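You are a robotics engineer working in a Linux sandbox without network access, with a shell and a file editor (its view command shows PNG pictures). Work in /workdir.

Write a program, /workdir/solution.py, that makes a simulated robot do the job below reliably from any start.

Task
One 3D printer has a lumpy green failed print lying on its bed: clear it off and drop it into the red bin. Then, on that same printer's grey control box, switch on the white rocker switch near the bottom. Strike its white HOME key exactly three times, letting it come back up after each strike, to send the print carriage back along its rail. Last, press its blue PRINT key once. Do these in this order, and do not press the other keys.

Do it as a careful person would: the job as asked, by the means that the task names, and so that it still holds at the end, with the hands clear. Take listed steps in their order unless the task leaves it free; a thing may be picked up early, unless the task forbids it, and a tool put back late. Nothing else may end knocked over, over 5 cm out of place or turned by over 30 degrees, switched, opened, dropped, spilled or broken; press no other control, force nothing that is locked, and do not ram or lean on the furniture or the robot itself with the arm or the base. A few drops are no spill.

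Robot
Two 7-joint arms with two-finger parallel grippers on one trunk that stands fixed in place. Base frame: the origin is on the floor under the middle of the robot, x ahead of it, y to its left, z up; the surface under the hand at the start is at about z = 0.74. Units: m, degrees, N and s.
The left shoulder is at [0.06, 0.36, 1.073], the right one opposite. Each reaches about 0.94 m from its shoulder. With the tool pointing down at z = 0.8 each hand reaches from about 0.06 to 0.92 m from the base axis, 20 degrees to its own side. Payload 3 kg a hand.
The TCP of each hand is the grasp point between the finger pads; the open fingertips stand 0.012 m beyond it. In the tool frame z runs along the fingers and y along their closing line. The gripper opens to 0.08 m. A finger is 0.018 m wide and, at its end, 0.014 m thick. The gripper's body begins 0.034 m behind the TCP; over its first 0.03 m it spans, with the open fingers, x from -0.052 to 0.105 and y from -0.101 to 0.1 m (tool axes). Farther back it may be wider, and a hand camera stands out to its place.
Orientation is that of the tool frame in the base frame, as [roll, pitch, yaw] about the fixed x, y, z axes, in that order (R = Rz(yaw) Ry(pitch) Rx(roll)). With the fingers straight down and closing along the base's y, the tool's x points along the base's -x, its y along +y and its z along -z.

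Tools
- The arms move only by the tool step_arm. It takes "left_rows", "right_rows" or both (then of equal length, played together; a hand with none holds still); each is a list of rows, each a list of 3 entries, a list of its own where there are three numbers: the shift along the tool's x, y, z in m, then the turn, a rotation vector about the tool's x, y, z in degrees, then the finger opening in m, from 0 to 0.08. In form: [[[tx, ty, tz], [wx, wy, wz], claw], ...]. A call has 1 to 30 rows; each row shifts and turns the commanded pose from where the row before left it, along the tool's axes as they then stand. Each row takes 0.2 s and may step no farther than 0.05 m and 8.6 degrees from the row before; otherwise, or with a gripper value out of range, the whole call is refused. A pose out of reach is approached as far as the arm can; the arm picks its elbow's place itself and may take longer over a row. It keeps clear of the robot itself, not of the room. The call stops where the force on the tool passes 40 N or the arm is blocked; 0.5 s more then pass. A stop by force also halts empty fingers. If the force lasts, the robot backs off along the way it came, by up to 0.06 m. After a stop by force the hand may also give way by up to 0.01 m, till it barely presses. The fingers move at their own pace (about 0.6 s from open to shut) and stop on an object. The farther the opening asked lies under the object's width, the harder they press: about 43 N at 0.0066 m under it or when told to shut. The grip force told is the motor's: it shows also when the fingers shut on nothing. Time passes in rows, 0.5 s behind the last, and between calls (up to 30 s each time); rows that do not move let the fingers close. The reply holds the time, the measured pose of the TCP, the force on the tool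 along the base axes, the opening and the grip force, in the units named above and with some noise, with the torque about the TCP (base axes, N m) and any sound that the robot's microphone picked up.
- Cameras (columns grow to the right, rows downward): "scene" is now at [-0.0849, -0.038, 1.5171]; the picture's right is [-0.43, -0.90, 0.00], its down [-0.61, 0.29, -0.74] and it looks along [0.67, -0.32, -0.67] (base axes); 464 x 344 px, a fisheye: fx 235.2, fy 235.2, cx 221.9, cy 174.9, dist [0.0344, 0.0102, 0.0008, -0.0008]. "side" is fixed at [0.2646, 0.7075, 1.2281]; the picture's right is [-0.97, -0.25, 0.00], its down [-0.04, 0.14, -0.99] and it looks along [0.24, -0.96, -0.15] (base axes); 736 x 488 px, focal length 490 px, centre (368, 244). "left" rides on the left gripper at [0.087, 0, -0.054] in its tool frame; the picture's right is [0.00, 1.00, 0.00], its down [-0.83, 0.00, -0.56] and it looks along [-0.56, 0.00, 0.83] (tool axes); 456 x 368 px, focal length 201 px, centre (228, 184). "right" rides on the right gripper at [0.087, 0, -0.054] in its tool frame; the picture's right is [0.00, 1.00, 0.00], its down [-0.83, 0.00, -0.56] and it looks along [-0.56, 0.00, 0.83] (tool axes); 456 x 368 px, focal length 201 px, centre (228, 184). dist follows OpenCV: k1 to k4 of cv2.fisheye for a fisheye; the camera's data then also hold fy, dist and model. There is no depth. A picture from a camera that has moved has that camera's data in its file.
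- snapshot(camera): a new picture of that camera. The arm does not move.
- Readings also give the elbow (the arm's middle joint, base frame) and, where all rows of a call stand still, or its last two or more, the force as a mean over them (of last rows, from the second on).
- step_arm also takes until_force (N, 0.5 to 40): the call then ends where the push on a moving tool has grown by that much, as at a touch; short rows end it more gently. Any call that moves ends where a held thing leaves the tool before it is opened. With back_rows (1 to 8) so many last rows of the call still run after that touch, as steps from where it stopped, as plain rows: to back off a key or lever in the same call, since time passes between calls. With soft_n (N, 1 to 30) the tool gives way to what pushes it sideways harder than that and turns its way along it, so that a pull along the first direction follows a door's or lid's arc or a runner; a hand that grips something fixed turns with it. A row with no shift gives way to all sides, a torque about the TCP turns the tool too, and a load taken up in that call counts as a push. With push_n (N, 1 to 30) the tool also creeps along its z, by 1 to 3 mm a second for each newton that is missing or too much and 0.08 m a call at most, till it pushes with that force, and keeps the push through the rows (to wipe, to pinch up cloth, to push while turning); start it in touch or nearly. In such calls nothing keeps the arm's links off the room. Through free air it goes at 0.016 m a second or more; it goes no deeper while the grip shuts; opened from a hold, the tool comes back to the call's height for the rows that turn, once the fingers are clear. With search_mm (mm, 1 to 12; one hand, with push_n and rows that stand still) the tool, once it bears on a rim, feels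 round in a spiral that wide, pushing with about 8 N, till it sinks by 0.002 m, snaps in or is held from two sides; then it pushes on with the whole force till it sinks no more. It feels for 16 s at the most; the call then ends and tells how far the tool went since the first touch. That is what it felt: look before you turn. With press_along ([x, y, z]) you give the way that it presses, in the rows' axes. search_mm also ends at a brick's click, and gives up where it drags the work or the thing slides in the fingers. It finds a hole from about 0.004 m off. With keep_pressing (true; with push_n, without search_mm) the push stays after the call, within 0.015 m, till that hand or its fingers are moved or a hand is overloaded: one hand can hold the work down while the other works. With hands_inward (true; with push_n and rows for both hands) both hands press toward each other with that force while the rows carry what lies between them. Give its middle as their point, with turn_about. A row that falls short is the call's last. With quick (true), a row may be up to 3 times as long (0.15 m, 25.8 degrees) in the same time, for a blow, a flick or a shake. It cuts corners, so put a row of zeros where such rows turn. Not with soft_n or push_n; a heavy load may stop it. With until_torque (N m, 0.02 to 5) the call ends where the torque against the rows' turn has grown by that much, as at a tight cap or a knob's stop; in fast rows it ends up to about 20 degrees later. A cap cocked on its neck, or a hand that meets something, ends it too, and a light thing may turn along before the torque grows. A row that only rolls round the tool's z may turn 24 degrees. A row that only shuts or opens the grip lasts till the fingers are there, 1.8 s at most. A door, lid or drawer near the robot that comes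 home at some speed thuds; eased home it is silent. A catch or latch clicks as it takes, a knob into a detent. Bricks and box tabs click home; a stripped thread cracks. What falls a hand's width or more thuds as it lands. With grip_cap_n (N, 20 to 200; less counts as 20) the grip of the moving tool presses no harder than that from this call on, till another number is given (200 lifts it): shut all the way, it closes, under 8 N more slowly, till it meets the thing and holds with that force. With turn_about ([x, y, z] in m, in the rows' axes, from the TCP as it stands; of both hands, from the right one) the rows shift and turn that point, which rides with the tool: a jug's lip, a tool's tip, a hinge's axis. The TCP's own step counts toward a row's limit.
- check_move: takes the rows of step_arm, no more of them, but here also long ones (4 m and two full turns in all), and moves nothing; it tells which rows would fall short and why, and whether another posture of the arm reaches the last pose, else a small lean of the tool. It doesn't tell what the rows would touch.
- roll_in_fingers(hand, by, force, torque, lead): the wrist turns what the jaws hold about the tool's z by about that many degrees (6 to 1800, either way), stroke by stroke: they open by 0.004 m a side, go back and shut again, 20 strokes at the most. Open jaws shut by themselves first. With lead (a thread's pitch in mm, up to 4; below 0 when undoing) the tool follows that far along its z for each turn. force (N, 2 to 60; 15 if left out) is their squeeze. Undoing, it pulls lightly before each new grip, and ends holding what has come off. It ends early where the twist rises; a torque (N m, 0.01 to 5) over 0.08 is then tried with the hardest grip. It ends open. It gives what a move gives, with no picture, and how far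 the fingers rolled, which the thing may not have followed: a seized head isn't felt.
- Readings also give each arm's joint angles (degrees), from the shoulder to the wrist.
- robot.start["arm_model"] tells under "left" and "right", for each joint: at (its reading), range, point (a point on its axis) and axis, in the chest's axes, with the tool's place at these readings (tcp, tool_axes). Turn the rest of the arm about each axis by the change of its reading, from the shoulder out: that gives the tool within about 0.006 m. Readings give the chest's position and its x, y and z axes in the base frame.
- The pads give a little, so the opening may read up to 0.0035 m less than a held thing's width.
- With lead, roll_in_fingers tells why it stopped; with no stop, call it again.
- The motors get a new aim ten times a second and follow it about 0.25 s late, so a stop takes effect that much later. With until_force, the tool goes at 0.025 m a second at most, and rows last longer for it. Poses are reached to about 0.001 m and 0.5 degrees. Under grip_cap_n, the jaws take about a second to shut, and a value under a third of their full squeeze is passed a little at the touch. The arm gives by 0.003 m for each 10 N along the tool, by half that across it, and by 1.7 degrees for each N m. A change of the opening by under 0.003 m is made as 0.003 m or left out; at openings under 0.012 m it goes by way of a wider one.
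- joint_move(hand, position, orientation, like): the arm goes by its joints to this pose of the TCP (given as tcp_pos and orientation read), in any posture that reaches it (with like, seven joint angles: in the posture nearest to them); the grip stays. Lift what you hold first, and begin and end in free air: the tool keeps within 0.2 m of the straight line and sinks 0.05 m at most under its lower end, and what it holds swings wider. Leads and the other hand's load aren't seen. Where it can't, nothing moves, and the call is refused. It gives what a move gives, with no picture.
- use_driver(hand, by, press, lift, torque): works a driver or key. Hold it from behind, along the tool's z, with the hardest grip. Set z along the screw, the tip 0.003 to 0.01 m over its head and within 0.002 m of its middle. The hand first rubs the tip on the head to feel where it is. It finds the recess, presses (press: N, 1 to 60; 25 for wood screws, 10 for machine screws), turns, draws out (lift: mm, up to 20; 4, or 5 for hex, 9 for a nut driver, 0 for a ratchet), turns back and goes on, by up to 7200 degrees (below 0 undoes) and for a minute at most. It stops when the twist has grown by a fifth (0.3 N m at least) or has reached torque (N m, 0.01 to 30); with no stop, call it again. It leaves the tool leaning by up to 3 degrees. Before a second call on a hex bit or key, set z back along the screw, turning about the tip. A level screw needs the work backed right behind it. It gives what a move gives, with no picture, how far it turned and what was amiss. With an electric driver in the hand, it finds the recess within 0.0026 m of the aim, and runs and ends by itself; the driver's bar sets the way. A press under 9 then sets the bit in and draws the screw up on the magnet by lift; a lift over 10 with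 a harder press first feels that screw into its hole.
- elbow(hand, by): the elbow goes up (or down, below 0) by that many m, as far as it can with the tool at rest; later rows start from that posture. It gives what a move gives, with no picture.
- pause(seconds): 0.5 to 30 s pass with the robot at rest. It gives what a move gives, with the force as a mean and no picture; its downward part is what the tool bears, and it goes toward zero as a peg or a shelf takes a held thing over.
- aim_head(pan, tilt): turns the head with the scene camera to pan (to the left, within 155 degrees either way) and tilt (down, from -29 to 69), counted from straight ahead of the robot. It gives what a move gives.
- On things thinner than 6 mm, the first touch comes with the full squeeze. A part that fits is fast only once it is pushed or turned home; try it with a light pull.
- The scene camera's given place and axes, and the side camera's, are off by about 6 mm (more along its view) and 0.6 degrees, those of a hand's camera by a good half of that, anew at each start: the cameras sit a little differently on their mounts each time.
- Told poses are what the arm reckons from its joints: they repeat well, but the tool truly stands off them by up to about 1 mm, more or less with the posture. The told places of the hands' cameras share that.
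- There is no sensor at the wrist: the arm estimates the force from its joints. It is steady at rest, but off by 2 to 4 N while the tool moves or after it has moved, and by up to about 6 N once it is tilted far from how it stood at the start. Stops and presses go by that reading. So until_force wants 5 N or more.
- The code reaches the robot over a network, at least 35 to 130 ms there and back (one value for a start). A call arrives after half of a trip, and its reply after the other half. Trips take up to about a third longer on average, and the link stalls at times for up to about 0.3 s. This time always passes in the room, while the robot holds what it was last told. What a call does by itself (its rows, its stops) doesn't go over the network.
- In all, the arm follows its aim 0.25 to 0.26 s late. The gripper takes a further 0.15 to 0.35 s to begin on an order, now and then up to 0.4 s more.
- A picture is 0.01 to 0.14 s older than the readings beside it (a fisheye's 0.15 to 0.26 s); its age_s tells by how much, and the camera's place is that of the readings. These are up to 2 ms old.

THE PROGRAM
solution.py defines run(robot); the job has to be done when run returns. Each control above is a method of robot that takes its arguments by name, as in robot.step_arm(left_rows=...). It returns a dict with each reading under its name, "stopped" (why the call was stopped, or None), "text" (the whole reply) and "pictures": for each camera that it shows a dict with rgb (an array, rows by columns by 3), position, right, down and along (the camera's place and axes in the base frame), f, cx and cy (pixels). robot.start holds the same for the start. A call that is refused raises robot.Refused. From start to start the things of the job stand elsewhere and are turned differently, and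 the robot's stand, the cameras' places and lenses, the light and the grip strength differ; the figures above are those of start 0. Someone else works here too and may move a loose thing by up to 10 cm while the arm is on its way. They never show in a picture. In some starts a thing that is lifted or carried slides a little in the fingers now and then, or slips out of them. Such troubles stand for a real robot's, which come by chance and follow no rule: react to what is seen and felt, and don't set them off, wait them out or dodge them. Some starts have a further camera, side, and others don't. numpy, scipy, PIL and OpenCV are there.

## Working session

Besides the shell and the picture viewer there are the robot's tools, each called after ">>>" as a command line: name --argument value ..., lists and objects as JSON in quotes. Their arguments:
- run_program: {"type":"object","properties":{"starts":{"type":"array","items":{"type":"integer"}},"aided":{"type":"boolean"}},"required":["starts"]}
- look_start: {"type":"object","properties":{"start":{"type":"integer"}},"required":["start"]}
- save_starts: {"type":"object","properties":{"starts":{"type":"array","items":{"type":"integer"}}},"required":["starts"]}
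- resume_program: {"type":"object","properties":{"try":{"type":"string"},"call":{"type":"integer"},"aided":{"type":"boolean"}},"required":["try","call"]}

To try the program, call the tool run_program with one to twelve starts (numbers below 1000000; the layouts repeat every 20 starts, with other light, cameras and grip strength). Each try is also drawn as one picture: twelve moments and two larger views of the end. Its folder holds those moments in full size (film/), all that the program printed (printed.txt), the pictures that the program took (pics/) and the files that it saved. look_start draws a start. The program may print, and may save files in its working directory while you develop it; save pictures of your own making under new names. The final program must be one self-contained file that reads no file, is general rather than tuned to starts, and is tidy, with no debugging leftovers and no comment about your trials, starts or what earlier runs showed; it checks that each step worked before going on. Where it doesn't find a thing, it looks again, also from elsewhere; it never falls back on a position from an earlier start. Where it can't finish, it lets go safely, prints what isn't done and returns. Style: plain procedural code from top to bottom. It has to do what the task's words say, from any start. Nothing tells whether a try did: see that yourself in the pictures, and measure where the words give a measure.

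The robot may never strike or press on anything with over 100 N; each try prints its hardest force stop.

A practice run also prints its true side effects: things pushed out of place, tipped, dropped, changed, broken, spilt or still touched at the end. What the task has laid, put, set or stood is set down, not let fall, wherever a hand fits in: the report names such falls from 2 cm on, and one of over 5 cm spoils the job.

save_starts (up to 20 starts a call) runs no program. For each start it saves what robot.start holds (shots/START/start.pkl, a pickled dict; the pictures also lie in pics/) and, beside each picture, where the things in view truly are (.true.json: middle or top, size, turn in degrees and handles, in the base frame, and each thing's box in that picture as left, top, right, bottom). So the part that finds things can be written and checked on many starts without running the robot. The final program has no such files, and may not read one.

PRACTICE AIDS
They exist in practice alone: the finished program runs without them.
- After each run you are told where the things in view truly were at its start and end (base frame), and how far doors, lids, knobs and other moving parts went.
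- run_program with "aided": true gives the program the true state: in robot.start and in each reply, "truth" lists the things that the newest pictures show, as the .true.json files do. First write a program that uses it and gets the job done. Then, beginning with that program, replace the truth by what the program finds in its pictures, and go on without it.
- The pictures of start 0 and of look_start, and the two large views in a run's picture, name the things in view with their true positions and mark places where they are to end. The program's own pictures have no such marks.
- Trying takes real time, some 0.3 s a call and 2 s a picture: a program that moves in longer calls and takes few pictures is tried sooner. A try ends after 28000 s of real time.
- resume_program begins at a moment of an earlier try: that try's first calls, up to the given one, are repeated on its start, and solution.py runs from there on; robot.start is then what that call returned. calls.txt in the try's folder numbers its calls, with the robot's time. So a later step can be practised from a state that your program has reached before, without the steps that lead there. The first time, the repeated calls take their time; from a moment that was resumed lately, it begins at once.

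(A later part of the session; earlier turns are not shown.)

View /workdir/v/a.png

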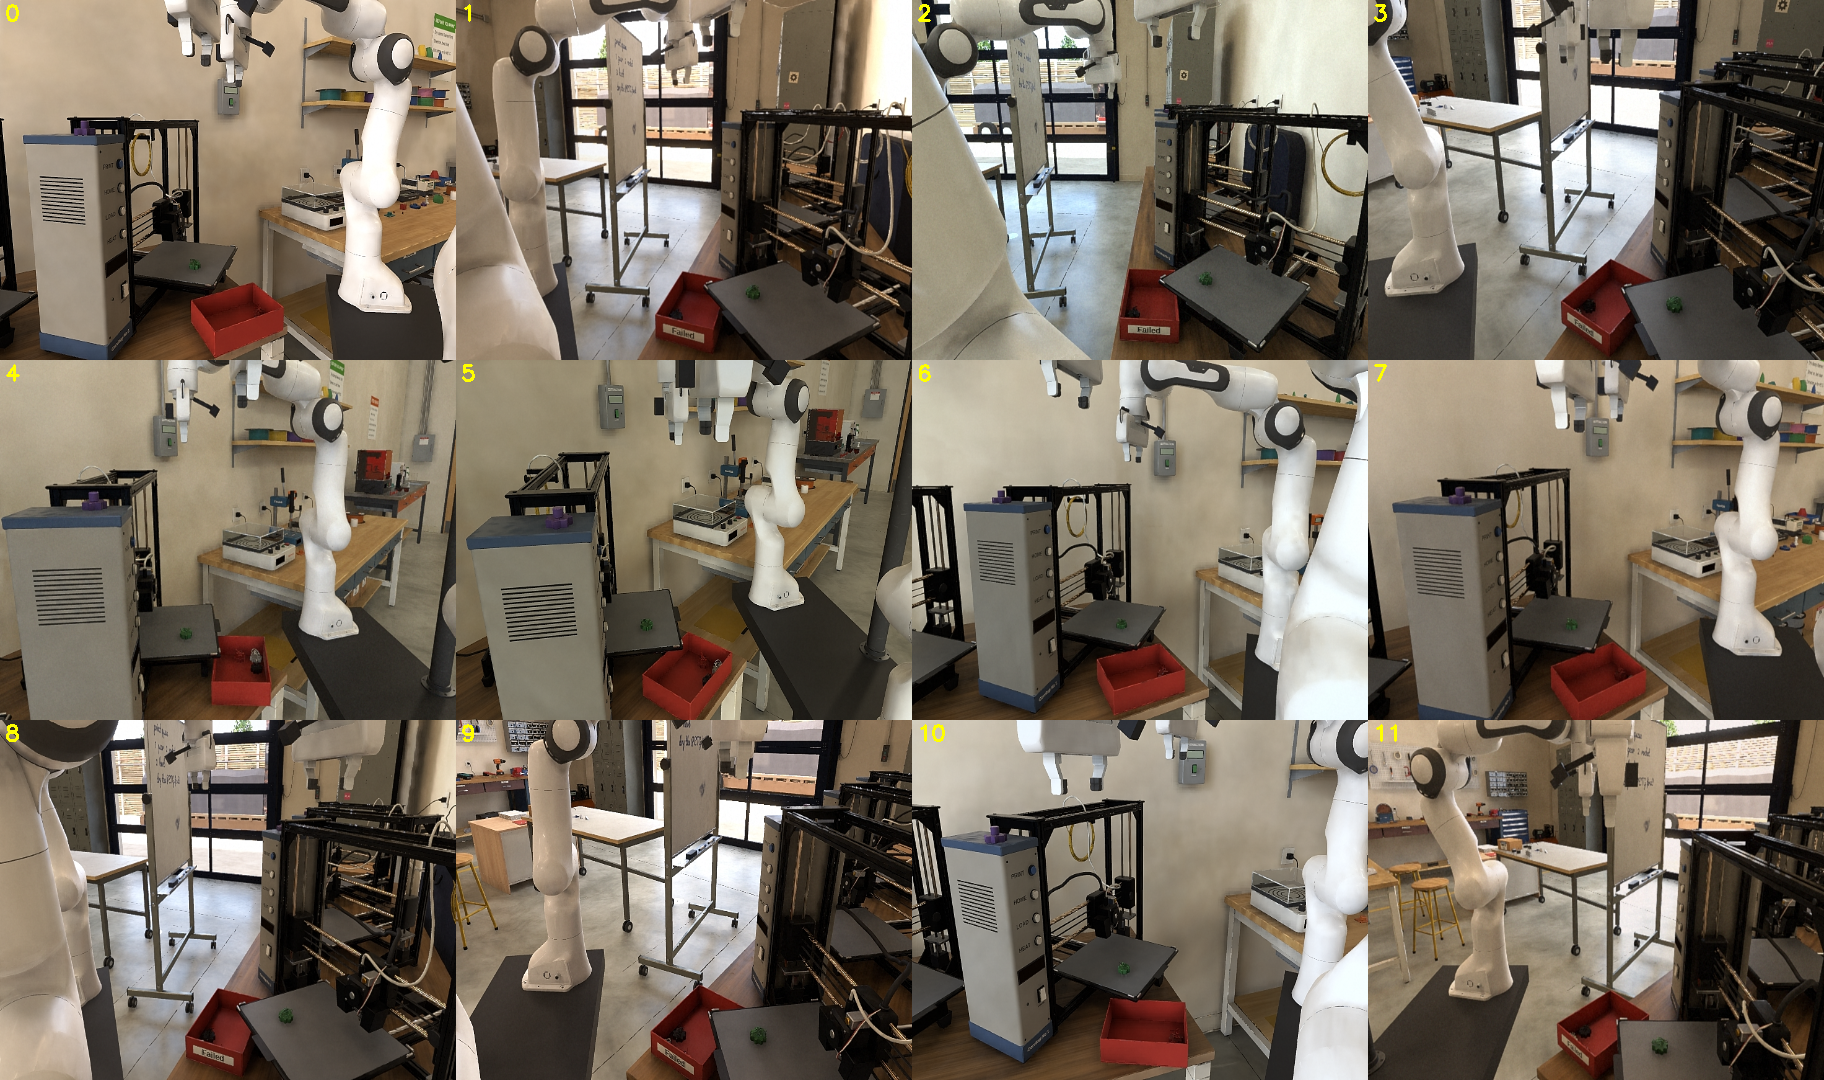

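View /workdir/v/b.png

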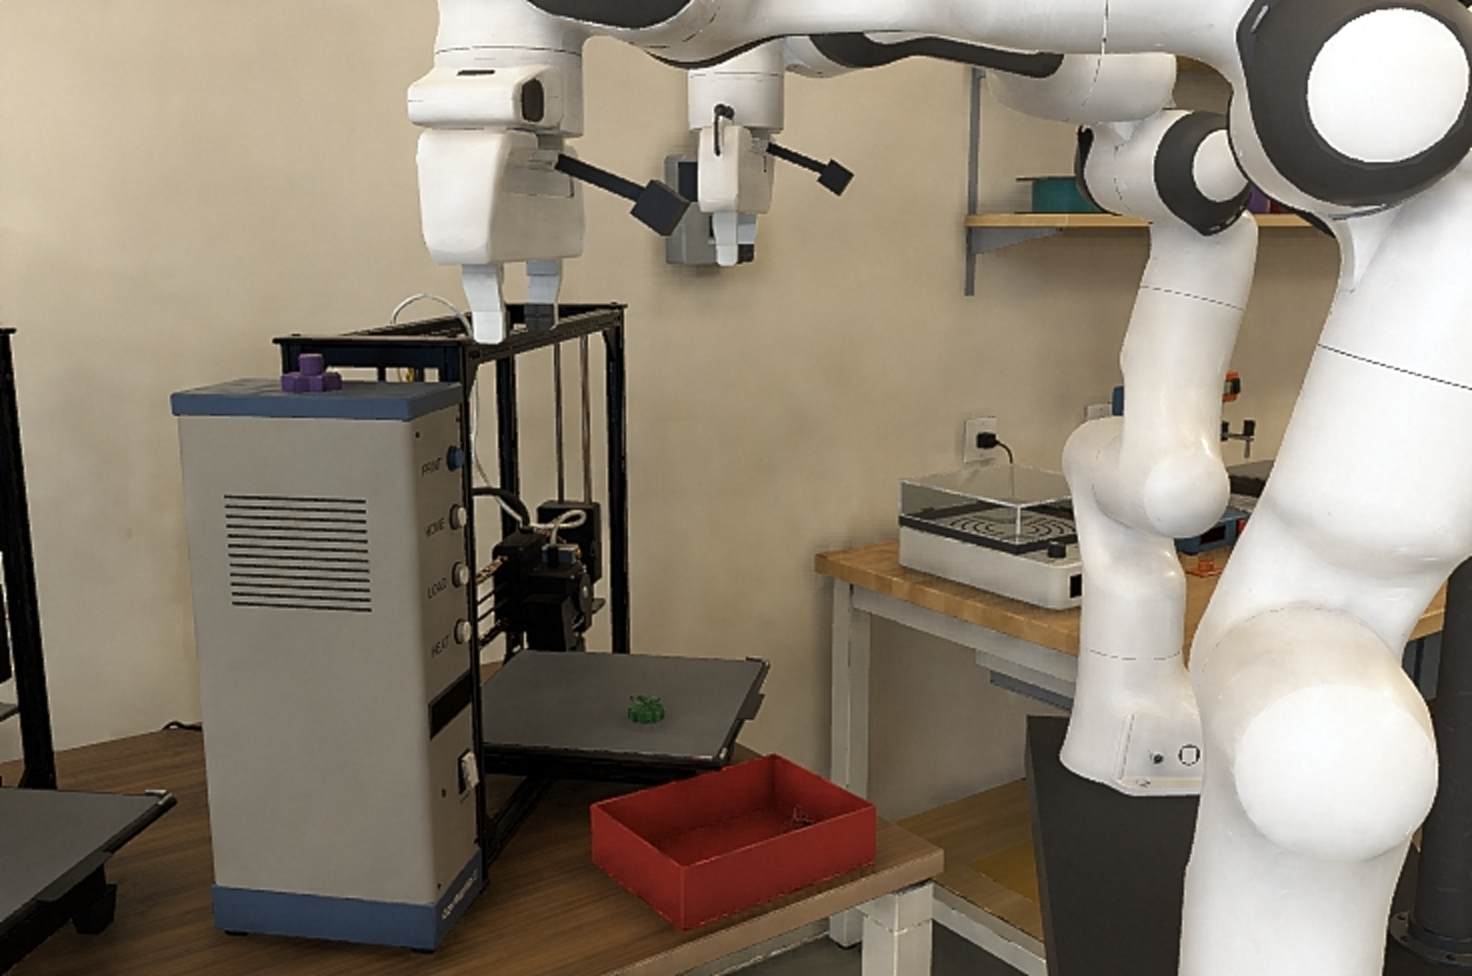

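```bash
cd /workdir; cat > kin.py <<'E'
import pickle,numpy as np
from scipy.spatial.transform import Rotation as Rot
from scipy.optimize import least_squares
st=pickle.load(open('shots/0/start.pkl','rb'))
C=np.array(st['chest position'])
def fk(h,q):
    m=st['arm_model'][h]; R=np.eye(3); t=np.zeros(3); pts=[]
    for i in range(7):
        p=np.array(m['point'][i]); a=np.array(m['axis'][i]); a=a/np.linalg.norm(a)
        pts.append(R@p+t+C)
        Ri=Rot.from_rotvec(a*np.radians(q[i]-m['at'][i])).as_matrix()
        t=R@(p-Ri@p)+t; R=R@Ri
    return R@np.array(m['tcp'])+t+C, R@np.array(m['tool_axes']).T, np.array(pts)
def ik(h,p,R,q0,w=0.00002):
    m=st['arm_model'][h]; lo,hi=np.array(m['range']).T
    def f(q):
        a,B,_=fk(h,q)
        return np.r_[a-p,0.2*Rot.from_matrix(B@R.T).as_rotvec(),w*(q-q0)]
    r=least_squares(f,np.clip(q0,lo+3,hi-3),bounds=(lo+2,hi-2))
    return r.x,np.linalg.norm(r.fun[:6])
def fwd(tilt,up=True,yaw=0):
    t=np.radians(tilt); z=np.array([np.cos(t),0,-np.sin(t)]); x=np.array([np.sin(t),0,np.cos(t)])*(1 if up else -1)
    return Rot.from_euler('z',yaw,degrees=True).as_matrix()@np.c_[x,np.cross(z,x),z]
if __name__=='__main__':
    np.set_printoptions(precision=2,suppress=True,linewidth=200)
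    for h in('left','right'):
      for up in (True,False):
        for tilt in ((10,20) if up else (20,35)):
            for p in ([0.65,0.05,0.866],[0.65,0.19,0.866],[0.55,0.12,0.95],[0.65,0.12,1.1],[0.72,0.12,1.15]):
                q0=np.array(st['arm_model'][h]['at']); q0[5]=20
                if up:q0[6]=-130
                q,e=ik(h,np.array(p),fwd(tilt,up),q0)
                P=fk(h,q)[2]
                print(h,up,tilt,p,q.round(),round(e,4),'elbow',P[3],'wrist',P[5])
E
python3 kin.py
```

```text
left True 10 [0.65, 0.05, 0.866] [  26.   34.    9.  120. -140.   62.  -21.] 0.0 elbow [0.27 0.24 1.29] wrist [0.46 0.08 0.98]
left True 10 [0.65, 0.19, 0.866] [   9.   28.   12.  133. -157.   63.  -13.] 0.0 elbow [0.27 0.31 1.32] wrist [0.46 0.21 0.99]
left True 10 [0.55, 0.12, 0.95] [  20.    8.   16.  146. -139.   60.  -19.] 0.0 elbow [0.17 0.3  1.38] wrist [0.36 0.15 1.07]
left True 10 [0.65, 0.12, 1.1] [  14.    2.   11.  127. -135.   37.  -34.] 0.0001 elbow [0.14 0.32 1.39] wrist [0.46 0.17 1.21]
left True 10 [0.72, 0.12, 1.15] [   9.    9.   13.  112. -131.   30.  -43.] 0.0001 elbow [0.18 0.32 1.37] wrist [0.53 0.18 1.25]
left True 20 [0.65, 0.05, 0.866] [  20.   32.   13.  118. -136.   50.  -28.] 0.0 elbow [0.28 0.26 1.3 ] wrist [0.48 0.09 1.01]
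left True 20 [0.65, 0.19, 0.866] [   0.   26.   19.  130. -154.   49.  -19.] 0.0 elbow [0.27 0.33 1.32] wrist [0.48 0.22 1.01]
left True 20 [0.55, 0.12, 0.95] [  17.    5.   16.  143. -135.   46.  -25.] 0.0 elbow [0.16 0.31 1.38] wrist [0.38 0.16 1.1 ]
left True 20 [0.65, 0.12, 1.1] [  13.    2.   10.  124. -122.   26.  -47.] 0.0001 elbow [0.15 0.33 1.39] wrist [0.48 0.18 1.23]
left True 20 [0.72, 0.12, 1.15] [  11.    9.    8.  110. -112.   20.  -61.] 0.0001 elbow [0.19 0.32 1.37] wrist [0.54 0.2  1.26]
left False 20 [0.65, 0.05, 0.866] [ -32.   69.   67.  124. -158.   76.  117.] 0.0001 elbow [0.36 0.46 1.16] wrist [0.47 0.13 0.97]
left False 20 [0.65, 0.19, 0.866] [ 92.  86. -70. 134.   0. -31.  87.] 0.0367 elbow [0.13 0.04 1.06] wrist [0.45 0.23 0.94]
left False 20 [0.55, 0.12, 0.95] [ -56.   59.   85.  150. -150.   80.  117.] 0.0001 elbow [0.28 0.54 1.23] wrist [0.37 0.2  1.06]
left False 20 [0.65, 0.12, 1.1] [ -61.   26.   91.  128. -126.   45.  117.] 0.0001 elbow [0.2  0.44 1.36] wrist [0.47 0.2  1.21]
left False 20 [0.72, 0.12, 1.15] [  -9.   10.   30.  110. -113.   23.  117.] 0.0002 elbow [0.19 0.34 1.37] wrist [0.54 0.2  1.26]
left False 35 [0.65, 0.05, 0.866] [ -26.   54.   61.  118. -133.   58.  117.] 0.0001 elbow [0.34 0.42 1.23] wrist [0.5  0.13 1.02]
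left False 35 [0.65, 0.19, 0.866] [ 69.  48. -51. 135.   0. -31.  45.] 0.0153 elbow [0.21 0.13 1.25] wrist [0.45 0.24 0.95]
left False 35 [0.55, 0.12, 0.95] [ -57.   42.   87.  144. -127.   58.  117.] 0.0001 elbow [0.25 0.49 1.31] wrist [0.4 0.2 1.1]
left False 35 [0.65, 0.12, 1.1] [ 13.   2.   6. 124. -87.  16.  98.] 0.0001 elbow [0.15 0.33 1.39] wrist [0.49 0.21 1.23]
left False 35 [0.72, 0.12, 1.15] [ 20.   9.  -3. 111. -66.  16.  76.] 0.0 elbow [0.18 0.32 1.37] wrist [0.54 0.21 1.25]
right True 10 [0.65, 0.05, 0.866] [  41.   41.    2.  107. -128.   59.  -27.] 0.0 elbow [ 0.26 -0.18  1.26] wrist [0.46 0.01 0.98]
right True 10 [0.65, 0.19, 0.866] [  62.   57.  -16.   80. -103.   49.  -38.] 0.0 elbow [ 0.22 -0.1   1.18] wrist [0.46 0.14 0.97]
right True 10 [0.55, 0.12, 0.95] [  50.   29.    6.  114. -114.   63.  -36.] 0.0 elbow [ 0.2  -0.18  1.31] wrist [0.36 0.07 1.06]
right True 10 [0.65, 0.12, 1.1] [  43.   24.    4.  100. -109.   49.  -54.] 0.0 elbow [ 0.2  -0.22  1.33] wrist [0.46 0.05 1.19]
right True 10 [0.72, 0.12, 1.15] [  45.   30.   -6.   85. -101.   40.  -64.] 0.0 elbow [ 0.23 -0.2   1.31] wrist [0.52 0.04 1.22]
right True 20 [0.65, 0.05, 0.866] [  37.   39.    5.  105. -122.   48.  -34.] 0.0 elbow [ 0.27 -0.2   1.27] wrist [0.48 0.   1.01]
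right True 20 [0.65, 0.19, 0.866] [ 62.  55. -18.  80. -93.  39. -47.] 0.0 elbow [ 0.23 -0.1   1.19] wrist [0.48 0.13 0.99]
right True 20 [0.55, 0.12, 0.95] [  47.   27.    6.  113. -107.   53.  -43.] 0.0 elbow [ 0.2  -0.2   1.32] wrist [0.38 0.06 1.08]
right True 20 [0.65, 0.12, 1.1] [ 44.  23.   1.  98. -95.  41. -66.] 0.0 elbow [ 0.2  -0.22  1.33] wrist [0.47 0.04 1.21]
right True 20 [0.72, 0.12, 1.15] [ 48.  30. -11.  83. -81.  34. -79.] 0.0 elbow [ 0.22 -0.2   1.31] wrist [0.53 0.03 1.24]
right False 20 [0.65, 0.05, 0.866] [ -15.   71.   66.  111. -152.   79.  117.] 0.0001 elbow [ 0.38 -0.37  1.15] wrist [ 0.47 -0.03  0.97]
right False 20 [0.65, 0.19, 0.866] [  12.   70.   55.   84. -139.   74.  117.] 0.0001 elbow [ 0.35 -0.23  1.14] wrist [0.47 0.11 0.97]
right False 20 [0.55, 0.12, 0.95] [  -9.   63.   75.  118. -139.   91.  117.] 0.0001 elbow [ 0.36 -0.33  1.2 ] wrist [0.37 0.04 1.06]
right False 20 [0.65, 0.12, 1.1] [ 44.  23.   1.  98. -95.  42. 114.] 0.0 elbow [ 0.2  -0.22  1.33] wrist [0.47 0.04 1.21]
right False 20 [0.72, 0.12, 1.15] [ 49.  30. -13.  83. -81.  33. 101.] 0.0 elbow [ 0.22 -0.2   1.31] wrist [0.53 0.03 1.24]
right False 35 [0.65, 0.05, 0.866] [  -7.   54.   54.  106. -125.   59.  117.] 0.0001 elbow [ 0.35 -0.33  1.22] wrist [ 0.5  -0.03  1.02]
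right False 35 [0.65, 0.19, 0.866] [ 84.  68. -52.  85. -14.  13.  82.] 0.0 elbow [ 0.16 -0.06  1.15] wrist [0.47 0.1  0.98]
right False 35 [0.55, 0.12, 0.95] [ 89.  33. -46. 112. -69.  21. 117.] 0.0001 elbow [ 0.12 -0.14  1.31] wrist [0.4  0.04 1.1 ]
right False 35 [0.65, 0.12, 1.1] [ 48.  23.  -6.  96. -66.  35.  91.] 0.0 elbow [ 0.2  -0.22  1.33] wrist [0.48 0.03 1.22]
right False 35 [0.72, 0.12, 1.15] [ 50.  31. -15.  80. -49.  34.  73.] 0.0 elbow [ 0.22 -0.2   1.3 ] wrist [0.54 0.04 1.25]
```

```bash
cd /workdir; cat > solution.py <<'E'
import numpy as np, pickle, time
from scipy.spatial.transform import Rotation as Rot
S={}
LOG=[]
def note(r,tag=''):
    S.update({k:v for k,v in r.items() if k!='pictures'})
    LOG.append((tag,r))
    return r
def pose(h):
    return np.array(S[h+'_tcp_pos']),Rot.from_euler('xyz',S[h+'_orientation'],degrees=True).as_matrix()
def rows_to(h,p1,R1,claw,step=0.03,turn=7):
    p0,R0=pose(h); w=Rot.from_matrix(R0.T@R1).as_rotvec()
    n=int(max(1,np.ceil(np.linalg.norm(p1-p0)/step),np.ceil(np.degrees(np.linalg.norm(w))/turn)))
    rows=[];R=R0
    for i in range(n):
        rows.append([(R.T@(p1-p0)/n).tolist(),np.degrees(w/n).tolist(),claw]); R=R@Rot.from_rotvec(w/n).as_matrix()
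    return rows
def move(robot,h,p,R,claw,step=0.03,tag='',**k):
    rows=rows_to(h,np.array(p,float),R,claw,step)
    for i in range(0,len(rows),30):
        r=note(robot.step_arm(**{h+'_rows':rows[i:i+30]},**k),tag)
        print('>>',tag,'goal',np.round(p,4),'got',S[h+'_tcp_pos'],S[h+'_orientation'],'F',S[h+'_contact_force'],'w',S[h+'_width'],S[h+'_grasp_force'],'q',S[h+'_joint angles'],r['stopped'],list(r['pictures']),S['clock'])
        ex=[l for l in r['text'].split('\n') if not l.startswith(('left_','right_','clock','chest','head'))]
        if ex: print('   ',ex)
        if r['stopped']:break
    return r
def fwd(tilt):
    t=np.radians(tilt); z=np.array([np.cos(t),0,-np.sin(t)]); x=np.array([np.sin(t),0,np.cos(t)])
    return np.c_[x,np.cross(z,x),z]
DOWN=np.diag([-1.,1,-1])
def run(robot):
    note(robot.start,'start')
    T={t['name']:t for t in robot.start['truth']}
    try:
        r=note(robot.aim_head(pan=0,tilt=45),'head'); print(r['text'],list(r['pictures']))
        p=np.array(T['failed print']['centre']); b=np.array(T['failed bin']['centre'])
        move(robot,'right',[p[0]-0.1,p[1]-0.03,1.1],DOWN,0.08,tag='look1')
        move(robot,'right',[p[0]-0.05,p[1],0.97],DOWN,0.08,tag='look2')
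        move(robot,'right',[p[0],p[1],0.90],DOWN,0.08,tag='look3')
        move(robot,'right',[p[0],p[1],0.852],DOWN,0.08,step=0.01,tag='down')
        move(robot,'right',[p[0],p[1],0.852],DOWN,0.0,tag='grip',grip_cap_n=30)
        move(robot,'right',[p[0],p[1],0.88],DOWN,0.0,step=0.01,tag='lift')
        move(robot,'right',[b[0],b[1],0.88],DOWN,0.0,step=0.02,tag='carry')
        move(robot,'right',[b[0],b[1],0.785],DOWN,0.0,step=0.01,tag='lower',until_force=8)
        q,_=pose('right')
        move(robot,'right',q,DOWN,0.055,tag='open')
        move(robot,'right',[b[0],b[1],0.95],DOWN,0.055,tag='up')
        move(robot,'right',[p[0]-0.1,p[1]-0.12,1.1],DOWN,0.08,tag='park')
        k=np.array(T['near printer home button']['handles'][0]); s=np.array(T['near printer power switch']['handles'][0])
        R=fwd(10)
        r=note(robot.joint_move(hand='left',position=[k[0]-0.2,k[1]+0.05,1.15],orientation=Rot.from_matrix(R).as_euler('xyz',degrees=True).tolist(),like=[14,-5,11,135,-135,40,-30]),'flip'); print(r['text'])
        move(robot,'left',k+[-0.15,0.0,-0.02],R,0.08,tag='panel1')
        move(robot,'left',k+[-0.06,0.0,0],R,0.08,tag='panel2')
        move(robot,'left',s+[-0.15,0.0,0.05],R,0.08,tag='panel3')
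        move(robot,'left',s+[-0.06,0.0,0],R,0.08,tag='panel4')
        move(robot,'left',s+[-0.03,0.0,-0.005],R,0.0,tag='panel5')
        move(robot,'left',s+[0,0.0,-0.005],R,0.0,step=0.002,tag='rock',until_force=8)
        move(robot,'left',s+[-0.06,0.0,0],R,0.08,tag='panel6')
        move(robot,'left',k+[-0.06,0.0,0],R,0.0,tag='key0')
        for i in range(3):
            move(robot,'left',k+[-0.022,0.0,0],R,0.0,tag='key1')
            move(robot,'left',k+[0,0.0,0],R,0.0,step=0.002,tag='press',until_force=8)
            move(robot,'left',k+[-0.03,0.0,0],R,0.0,tag='key2')
            r=note(robot.snapshot(camera='right'),'carr')
            print([t for t in r['truth'] if 'head' in t['name']])
        k=k+[0,0,0.05]
        move(robot,'left',k+[-0.03,0.0,0],R,0.0,tag='key1')
        move(robot,'left',k+[0,0.0,0],R,0.0,step=0.002,tag='press',until_force=8)
        move(robot,'left',k+[-0.1,0.0,0],R,0.0,tag='key2')
        r=note(robot.snapshot(camera='right'),'carr')
        print(r['truth'])
    finally:
        pickle.dump(LOG,open('log.pkl','wb'))
E
```

```text
(no output)
```

>>> run_program --starts '[0]' --aided true

```text
start 0: the program ran to its end; ended at 62 s after 37 calls; force stops 1, the hardest at 40 N; side effects: none; picture: runs/002_start0/film.png
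truly, at the start (base frame, m): failed print middle [0.604, -0.2, 0.848], turned -45.0 degrees; failed bin middle [0.439, -0.1, 0.77], turned -47.0 degrees; near printer power switch middle [0.701, 0.052, 0.875], turned to -7.0 degrees (shut -7.0, open 7.0); near printer home button middle [0.703, 0.048, 1.1], slid to -0.0 (shut 0.0, open 0.003); near printer print button middle [0.703, 0.048, 1.15], slid to -0.0 (shut 0.0, open 0.003); printed knob middle [0.765, 0.088, 1.224], turned -70.0 degrees; near printer load button middle [0.703, 0.048, 1.05], slid to -0.0 (shut 0.0, open 0.003); near printer heat button middle [0.703, 0.048, 1.0], slid to -0.0 (shut 0.0, open 0.003)
truly, at the end (base frame, m): failed print middle [0.671, -0.158, 0.848], turned -57.0 degrees; failed bin middle [0.439, -0.1, 0.77], turned -47.0 degrees; near printer power switch middle [0.701, 0.052, 0.875], turned to 7.0 degrees (shut -7.0, open 7.0); near printer home button middle [0.703, 0.048, 1.1], slid to -0.0 (shut 0.0, open 0.003); near printer print button middle [0.703, 0.048, 1.15], slid to -0.0 (shut 0.0, open 0.003); near printer load button middle [0.703, 0.048, 1.05], slid to -0.0 (shut 0.0, open 0.003); near printer heat button middle [0.703, 0.048, 1.0], slid to -0.0 (shut 0.0, open 0.003); printed knob middle [0.765, 0.088, 1.224], turned -70.0 degrees; near printer guide tube middle [0.804, -0.264, 1.102]; near printer print head middle [0.755, -0.116, 0.933], slid to -0.0001 (shut 0.0, open 0.3); build sheet middle [0.654, -0.257, 0.835], turned -90.0 degrees; near printer gantry middle [0.778, -0.259, 0.945], slid to -0.0002 (shut 0.0, open 0.2); near printer bed middle [0.66, -0.257, 0.825], slid to 0.0008 (shut -0.01, open 0.2); near printer cable loom middle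 [0.91, -0.116, 0.993]; failed print middle [0.379, -0.156, 0.755], turned -45.0 degrees; failed print middle [0.343, -0.117, 0.755], turned -50.0 degrees
truly, parts that move: near printer power switch turns from -7 (shut) to 7 (open) degrees: -7 at the start, -7 to 7 on the way, 7 at the end; near printer home button slides from 0 (shut) to 3 (open) mm: -0 at the start, -0 to 2.6 on the way, -0 at the end; near printer print button slides from 0 (shut) to 3 (open) mm: -0 at the start, -0 to 2.6 on the way, -0 at the end; near printer load button slides from 0 (shut) to 3 (open) mm: -0 at the start, -0 to -0 on the way, -0 at the end; near printer heat button slides from 0 (shut) to 3 (open) mm: -0 at the start, -0 to -0 on the way, -0 at the end; near printer print head slides from 0 (shut) to 300 (open) mm: 200 at the start, -29.2 to 200 on the way, -0.1 at the end; near printer gantry slides from 0 (shut) to 200 (open) mm: -0 at the start, -19.8 to -0 on the way, -0.2 at the end; near printer bed slides from -10 (shut) to 200 (open) mm: -0 at the start, -0 to 114.8 on the way, 0.8 at the end
, 'size': [0.16, 0.22, 0.06], 'yaw': -47.0, 'tilt': 0, 'foot_top_z': [0.74, 0.8]}, {'name': 'near printer power switch', 'centre': [0.701, 0.052, 0.875], 'handles': [[0.699, 0.052, 0.864]], 'moves': 'turns', 'axis': [-0.01, -1.0, 0.0], 'pivot': [0.703, 0.052, 0.875], 'now': 7.0, 'shut_open': [-7.0, 7.0]}, {'name': 'near printer home button', 'centre': [0.703, 0.048, 1.1], 'handles': [[0.699, 0.048, 1.1]], 'moves': 'slides', 'axis': [1.0, -0.01, 0.0], 'now': -0.0, 'shut_open': [0.0, 0.003]}, {'name': 'near printer print button', 'centre': [0.703, 0.048, 1.15], 'handles': [[0.699, 0.048, 1.15]], 'moves': 'slides', 'axis': [1.0, -0.01, 0.0], 'now': -0.0, 'shut_open': [0.0, 0.003]},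 {'name': 'near printer load button', 'centre': [0.703, 0.048, 1.05], 'handles': [[0.699, 0.048, 1.05]], 'moves': 'slides', 'axis': [1.0, -0.01, 0.0], 'now': -0.0, 'shut_open': [0.0, 0.003]}, {'name': 'near printer heat button', 'centre': [0.703, 0.048, 1.0], 'handles': [[0.699, 0.048, 1.0]], 'moves': 'slides', 'axis': [1.0, -0.01, 0.0], 'now': -0.0, 'shut_open': [0.0, 0.003]}, {'name': 'printed knob', 'centre': [0.765, 0.088, 1.224], 'size': [0.046, 0.047, 0.028], 'yaw': -70.0, 'tilt': 0, 'foot_top_z': [1.21, 1.238]}, {'name': 'near printer guide tube', 'centre': [0.804, -0.264, 1.102], 'corners': [[0.736, -0.107, 0.992], [0.715, -0.156, 1.016], [0.853, -0.341, 1.247], [0.926, -0.344, 1.232]], 'top_z': 1.261}, {'name': 'near printer print head', 'centre': [0.755, -0.116, 0.933], 'moves': 'slides', 'axis': [-0.01, -1.0, 0.0], 'now': -0.0001, 'shut_open': [0.0, 0.3]}, {'name': 'build sheet', 'centre': [0.654, -0.257, 0.835], 'size': [0.296, 0.316, 0.002], 'yaw': -90.0, 'tilt': 0, 'foot_top_z': [0.834, 0.836]}, {'name': 'near printer gantry', 'centre': [0.778, -0.259, 0.945], 'moves': 'slides', 'axis': [0.0, 0.0, 1.0], 'now': -0.0002, 'shut_open': [0.0, 0.2]}, {'name': 'near printer bed', 'centre': [0.66, -0.257, 0.825], 'moves': 'slides', 'axis': [1.0, -0.01, 0.0], 'now': 0.0008, 'shut_open': [-0.01, 0.2]}, {'name': 'near printer cable loom', 'centre': [0.91, -0.116, 0.993], 'corners': [[0.976, -0.081, 0.952], [0.897, 0.012, 1.01], [0.777, -0.143, 1.004], [0.912, -0.188, 1.003]], 'top_z': 1.047}, {'name': 'failed print', 'centre': [0.379, -0.156, 0.755], 'size': [0.036, 0.036, 0.025], 'yaw': -45.0, 'tilt': 0, 'foot_top_z': [0.743, 0.768]}, {'name': 'failed print', 'centre': [0.343, -0.117, 0.755], 'size': [0.036, 0.036, 0.025], 'yaw': -50.0, 'tilt': 0, 'foot_top_z': [0.743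, 0.768]}]
```

```bash
cd /workdir; ls runs/002_start0 runs/002_start0/pics | head -40; cut -c1-330 runs/002_start0/printed.txt
```

```text
runs/002_start0:
calls.txt
film
film.png
log.pkl
pics
printed.txt
solution.py

runs/002_start0/pics:
000_left.json
000_left.png
000_right.json
000_right.png
000_scene.json
000_scene.png
000_side.json
000_side.png
033_right.json
033_right.png
038_right.json
038_right.png
042_right.json
042_right.png
047_right.json
047_right.png
clock: 1.4
left_tcp_pos: [0.4598, 0.1545, 1.3405]
left_orientation: [-180.0, 0.0, 180.0]
left_contact_force: [-0.1, 0.3, 0.1]
left_wrist_torque: [-0.04, 0.02, -0.01]
left_width: 0.0801
left_grasp_force: 0.0
left_joint angles: [14.5, -15.3, 10.1, 95.0, 2.7, 100.1, 24.7]
left_elbow: [0.0511, 0.3471, 1.399]
right_tcp_pos: [0.459, -0.1568, 1.3361]
right_orientation: [-179.9, -0.1, -180.0]
right_contact_force: [0.0, 0.0, 0.0]
right_wrist_torque: [0.0, 0.0, 0.0]
right_width: 0.0801
right_grasp_force: 0.2
right_joint angles: [16.4, -15.8, 8.4, 96.3, 2.3, 99.5, 24.9]
right_elbow: [0.0491, -0.3508, 1.3989]
chest position: [0.0001, 0.0, 1.073]
chest axes: [[1.0, 0.0, 0.0], [0.0, 1.0, 0.0], [0.0, 0.0, 1.0]]
head pan, tilt: [-0.1, 45.0] []
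>> look1 goal [ 0.504 -0.23   1.1  ] got [0.5038, -0.2294, 1.1004] [180.0, -0.1, -180.0] F [-0.7, 0.2, 0.4] w 0.0801 0.0 q [12.8, -15.8, 3.3, 131.4, 1.1, 64.5, 15.5] None [] 3.8
    ["right joints allow a turn about the tool's z of: [110.0, -230.0]"]
>> look2 goal [ 0.554 -0.2    0.97 ] got [0.5539, -0.2003, 0.9698] [-179.9, -0.1, -180.0] F [-1.0, -1.9, 0.3] w 0.0801 0.0 q [13.2, 2.9, 4.8, 131.1, -0.4, 46.1, 18.2] None [] 5.5
    ["right joints allow a turn about the tool's z of: [100.0, -220.0]"]
>> look3 goal [ 0.604 -0.2    0.9  ] got [0.6042, -0.1996, 0.9004] [-179.9, 0.1, 180.0] F [-0.6, -0.2, 1.9] w 0.0801 0.1 q [12.6, 17.1, 3.9, 123.4, -1.9, 39.5, 17.7] None [] 6.7
    ["right joints allow a turn about the tool's z of: [110.0, -260.0]"]
>> down goal [ 0.604 -0.2    0.852] got [0.6038, -0.1999, 0.8514] [-179.9, 0.1, 180.0] F [-0.8, -0.5, 1.8] w 0.0801 0.1 q [12.8, 22.7, 3.5, 123.8, -2.6, 33.5, 18.2] None [] 8.4
    ["right joints allow a turn about the tool's z of: [140.0, -260.0]"]
>> grip goal [ 0.604 -0.2    0.852] got [0.6047, -0.2004, 0.8525] [179.6, 0.2, -179.9] F [-0.7, -0.4, 0.3] w 0.0451 0.1 q [12.4, 22.6, 3.8, 123.8, -2.0, 33.4, 17.5] None [] 9.7
    ["right joints allow a turn about the tool's z of: [140.0, -260.0]"]
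>> lift goal [ 0.604 -0.2    0.88 ] got [0.6035, -0.1998, 0.8803] [-180.0, -0.1, -179.9] F [-1.1, -0.5, -1.2] w 0.0039 0.1 q [12.5, 19.2, 3.9, 123.8, -2.0, 37.1, 17.7] None [] 10.9
    ["right joints allow a turn about the tool's z of: [140.0, -260.0]"]
>> carry goal [ 0.439 -0.1    0.88 ] got [0.4397, -0.0998, 0.8799] [-180.0, 0.0, -179.9] F [0.1, -1.4, 1.4] w 0.0 24.5 q [23.4, 5.3, 10.8, 145.2, -2.1, 29.6, 35.9] None [] 13.5
    ["right joints allow a turn about the tool's z of: [80.0, -250.0]"]
>> lower goal [ 0.439 -0.1    0.785] got [0.4391, -0.0997, 0.7852] [-180.0, -0.1, 179.6] F [0.0, -0.4, 0.4] w 0.0 24.2 q [26.0, 20.9, 6.9, 143.5, -8.6, 16.0, 41.2] None [] 18.0
    ["right joints allow a turn about the tool's z of: [130.0, -290.0]"]
>> open goal [ 0.4391 -0.0997  0.7852] got [0.4391, -0.0997, 0.7848] [-180.0, -0.1, -179.9] F [0.5, 0.1, 1.1] w 0.0552 0.0 q [25.9, 20.9, 6.9, 143.5, -8.8, 15.9, 40.7] None [] 19.3
    ["right joints allow a turn about the tool's z of: [130.0, -290.0]"]
>> up goal [ 0.439 -0.1    0.95 ] got [0.4385, -0.0996, 0.9497] [-180.0, 0.0, -179.9] F [-0.5, 1.3, -1.1] w 0.0552 0.0 q [22.9, -4.4, 11.7, 143.6, 1.4, 40.7, 33.4] None [] 21.1
    ["right joints allow a turn about the tool's z of: [80.0, -240.0]"]
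>> park goal [ 0.504 -0.32   1.1  ] got [0.5036, -0.3201, 1.1002] [179.9, 0.0, -179.8] F [-0.8, 0.6, 0.4] w 0.0801 0.1 q [10.6, -19.0, -5.1, 134.5, -1.7, 64.5, 6.3] None [] 23.8
    ["right joints allow a turn about the tool's z of: [120.0, -260.0]"]
clock: 27.3
left_tcp_pos: [0.4991, 0.0975, 1.1501]
left_orientation: [-179.1, -80.1, -0.9]
left_contact_force: [1.4, -0.4, 2.2]
left_wrist_torque: [-0.28, 0.31, 0.31]
left_width: 0.0801
left_grasp_force: 0.0
left_joint angles: [22.8, -23.6, 14.3, 147.4, -115.1, 38.1, -45.6]
left_elbow: [0.0029, 0.3619, 1.3951]
right_tcp_pos: [0.5036, -0.3197, 1.0999]
right_orientation: [-180.0, -0.1, -179.9]
right_contact_force: [0.7, 0.9, -1.1]
right_wrist_torque: [-0.09, 0.13, -0.18]
right_width: 0.0801
right_grasp_force: 0.0
right_joint angles: [10.6, -19.0, -5.0, 134.5, -1.8, 64.5, 6.5]
right_elbow: [0.037, -0.3719, 1.3991]
chest position: [0.0001, 0.0, 1.073]
chest axes: [[1.0, 0.0, 0.0], [0.0, 1.0, 0.0001], [0.0, -0.0001, 1.0]]
head pan, tilt: [-0.1, 45.0]
>> panel1 goal [0.549 0.048 1.08 ] got [0.5493, 0.0484, 1.0817] [-179.8, -80.1, -0.2] F [-1.7, -1.1, 4.1] w 0.0801 0.0 q [23.2, -4.1, 17.5, 138.1, -121.2, 48.2, -37.8] None [] 29.5
    ["left joints allow a turn about the tool's z of: [170.0, -150.0]"]
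>> panel2 goal [0.639 0.048 1.1  ] got [0.6384, 0.0478, 1.0978] [-179.9, -80.0, -0.1] F [-0.7, -1.1, 1.1] w 0.0801 0.0 q [19.7, 5.9, 14.2, 123.7, -125.6, 42.8, -40.7] None [] 31.7
    ["left joints allow a turn about the tool's z of: [160.0, -160.0]"]
>> panel3 goal [0.547 0.052 0.916] got [0.5461, 0.0509, 0.9174] [179.5, -79.6, 0.4] F [-1.2, -2.8, 2.7] w 0.0801 0.0 q [25.6, 17.9, 17.6, 138.5, -132.3, 66.0, -21.8] None [] 33.9
    ["left joints allow a turn about the tool's z of: [190.0, -140.0]"]
>> panel4 goal [0.637 0.052 0.866] got [0.6377, 0.0525, 0.8663] [179.5, -80.1, 0.6] F [-2.0, -0.9, 3.1] w 0.0801 0.1 q [23.2, 33.1, 12.9, 122.6, -140.7, 64.1, -21.3] None [] 35.3
    ["left joints allow a turn about the tool's z of: [200.0, -170.0]"]
>> panel5 goal [0.667 0.052 0.861] got [0.6667, 0.0525, 0.8601] [180.0, -80.2, 0.2] F [-2.4, -1.1, 3.1] w 0.0 31.0 q [22.5, 36.5, 11.9, 117.3, -142.1, 62.1, -22.1] None [] 36.6
    ["left joints allow a turn about the tool's z of: [280.0, -170.0]"]
>> rock goal [0.697 0.052 0.861] got [0.6854, 0.052, 0.8608] [179.8, -80.3, 0.4] F [-2.3, -2.8, 2.3] w 0.0 30.3 q [22.0, 38.2, 11.3, 113.8, -142.7, 60.3, -22.9] stopped in row 13 (left hand): the force on the tool changed by as much as was asked; the commanded pose now lies on the row's line, as far along as the tool got [] 39.8
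    ["left joints allow a turn about the tool's z of: [280.0, -170.0]", 'heard: click', "stopped in row 13 (left hand): the force on the tool changed by as much as was asked; the commanded pose now lies on the row's line, as far along as the tool got"]
>> panel6 goal [0.637 0.052 0.866] got [0.6372, 0.052, 0.8671] [179.6, -79.7, 0.3] F [-1.7, -2.0, 1.8] w 0.0795 0.0 q [23.6, 32.8, 12.4, 122.7, -140.6, 63.3, -21.3] None [] 41.3
    ["left joints allow a turn about the tool's z of: [290.0, -170.0]"]
>> key0 goal [0.639 0.048 1.1  ] got [0.6389, 0.0485, 1.0994] [-179.9, -79.6, -0.3] F [-1.2, -3.2, 1.2] w 0.0 33.3 q [20.9, 5.6, 12.7, 123.5, -125.3, 41.8, -41.1] None [] 43.5
    ["left joints allow a turn about the tool's z of: [160.0, -160.0]"]
>> key1 goal [0.677 0.048 1.1  ] got [0.6776, 0.0479, 1.0996] [-179.8, -80.2, -0.4] F [-2.1, -2.2, 2.4] w 0.0 33.4 q [19.9, 10.9, 11.7, 116.8, -127.3, 40.5, -41.6] None [] 44.5
    ["left joints allow a turn about the tool's z of: [170.0, -160.0]"]
>> press goal [0.699 0.048 1.1  ] got [0.6879, 0.048, 1.1012] [179.8, -80.2, 0.5] F [-4.6, -1.7, 2.0] w 0.0 33.3 q [19.7, 12.3, 11.5, 114.8, -126.9, 40.2, -42.4] stopped in row 9 (left hand): the force on the tool changed by as much as was asked; the commanded pose now lies on the row's line, as far along as the tool got [] 47.0
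    ["left joints allow a turn about the tool's z of: [170.0, -160.0]", 'heard: click', "stopped in row 9 (left hand): the force on the tool changed by as much as was asked; the commanded pose now lies on the row's line, as far along as the tool got"]
>> key2 goal [0.669 0.048 1.1  ] got [0.6698, 0.0475, 1.099] [179.9, -80.2, -0.2] F [-0.7, -0.7, 4.6] w 0.0 33.3 q [20.1, 9.9, 11.9, 118.2, -127.3, 40.9, -41.1] None [] 47.8
    ["left joints allow a turn about the tool's z of: [170.0, -160.0]"]
[{'name': 'near printer print head', 'centre': [0.756, -0.101, 0.914], 'moves': 'slides', 'axis': [-0.01, -1.0, 0.0], 'now': -0.015, 'shut_open': [0.0, 0.3]}]
>> key1 goal [0.677 0.048 1.1  ] got [0.6772, 0.0483, 1.1004] [179.8, -79.8, 0.5] F [-0.8, -1.2, 3.5] w 0.0 33.6 q [19.9, 10.8, 11.7, 116.7, -126.2, 40.4, -42.4] None [] 48.8
    ["left joints allow a turn about the tool's z of: [160.0, -160.0]"]
>> press goal [0.699 0.048 1.1  ] got [0.6881, 0.048, 1.1008] [179.7, -79.9, 0.0] F [-4.8, -1.0, 2.7] w 0.0 33.5 q [19.5, 12.2, 11.4, 114.7, -127.2, 39.3, -42.3] stopped in row 9 (left hand): the force on the tool changed by as much as was asked; the commanded pose now lies on the row's line, as far along as the tool got [] 51.2
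    ["left joints allow a turn about the tool's z of: [170.0, -160.0]", 'heard: click', "stopped in row 9 (left hand): the force on the tool changed by as much as was asked; the commanded pose now lies on the row's line, as far along as the tool got"]
>> key2 goal [0.669 0.048 1.1  ] got [0.6698, 0.0479, 1.0995] [179.8, -79.9, 0.4] F [-0.2, -2.0, 3.2] w 0.0 33.5 q [20.2, 9.9, 11.9, 118.1, -126.2, 40.9, -41.9] None [] 52.0
    ["left joints allow a turn about the tool's z of: [160.0, -160.0]"]
[{'name': 'near printer print head', 'centre': [0.755, -0.116, 0.933], 'moves': 'slides', 'axis': [-0.01, -1.0, 0.0], 'now': -0.0001, 'shut_open': [0.0, 0.3]}]
>> key1 goal [0.677 0.048 1.1  ] got [0.6772, 0.0488, 1.0999] [180.0, -80.3, -0.1] F [-0.8, -0.4, 2.0] w 0.0 33.4 q [19.9, 10.8, 11.6, 117.0, -127.5, 40.5, -41.4] None [] 53.1
    ["left joints allow a turn about the tool's z of: [170.0, -160.0]"]
>> press goal [0.699 0.048 1.1  ] got [0.6879, 0.0481, 1.1001] [179.9, -80.3, -0.1] F [-3.7, -2.2, 4.1] w 0.0 3.5 q [19.6, 12.3, 11.4, 114.9, -127.8, 39.9, -41.8] stopped in row 8 (left hand): the force on the tool passed its limit at 40 N (the readings are from after the stop); the commanded pose is now the measured one [] 55.1
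    ["left joints allow a turn about the tool's z of: [170.0, -160.0]", 'heard: click, click', 'stops so far: 1, the hardest at 40 N', 'stopped in row 8 (left hand): the force on the tool passed its limit at 40 N (the readings are from after the stop); the commanded pose is now the measured one']
>> key2 goal [0.669 0.048 1.1  ] got [0.6696, 0.0475, 1.0999] [179.7, -79.8, 0.1] F [-0.5, -1.9, 2.4] w 0.0 0.0 q [20.1, 9.8, 11.8, 118.2, -126.6, 40.6, -41.7] None [] 56.0
    ["left joints allow a turn about the tool's z of: [170.0, -160.0]", 'heard: click, click, click', 'stops so far: 1, the hardest at 40 N']
[{'name': 'near printer print head', 'centre': [0.755, -0.116, 0.933], 'moves': 'slides', 'axis': [-0.01, -1.0, 0.0], 'now': -0.0001, 'shut_open': [0.0, 0.3]}]
>> key1 goal [0.669 0.048 1.15 ] got [0.6695, 0.0486, 1.15] [-179.8, -80.2, 0.0] F [-1.2, -1.6, 0.6] w 0.0 0.0 q [19.7, 6.0, 11.5, 116.5, -121.3, 37.2, -48.0] None [] 57.1
    ["left joints allow a turn about the tool's z of: [160.0, -160.0]", 'stops so far: 1, the hardest at 40 N']
>> press goal [0.699 0.048 1.15 ] got [0.6879, 0.0481, 1.1495] [-179.8, -80.4, -0.1] F [-2.7, -2.0, 3.1] w 0.0 0.1 q [19.2, 8.8, 11.1, 113.0, -122.1, 36.5, -48.4] stopped in row 13 (left hand): the force on the tool changed by as much as was asked; the commanded pose now lies on the row's line, as far along as the tool got [] 60
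    ["left joints allow a turn about the tool's z of: [160.0, -170.0]", 'heard: click', 'stops so far: 1, the hardest at 40 N', "stopped in row 13 (left hand): the force on the tool changed by as much as was asked; the commanded pose now lies on the row's line, as far along as the tool got"]
>> key2 goal [0.599 0.048 1.15 ] got [0.6004, 0.0482, 1.1506] [179.8, -79.6, 0.1] F [0.3, -2.6, 3.4] w 0.0 0.0 q [21.6, -3.8, 13.5, 127.8, -117.7, 39.3, -47.5] None [] 61.6
    ["left joints allow a turn about the tool's z of: [160.0, -160.0]", 'stops so far: 1, the hardest at 40 N']
[{'name': 'failed print', 'centre': [0.671, -0.158, 0.848], 'size': [0.036, 0.036, 0.025], 'yaw': -57.0, 'tilt': 0, 'foot_top_z': [0.836, 0.861]}, {'name': 'failed bin', 'centre': [0.439, -0.1, 0.77], 'size': [0.16, 0.22, 0.06], 'yaw': -47.0, 'tilt': 0, 'foot_top_z': [0.74, 0.8]}, {'name': 'near printer power switch', 'centre': 
```

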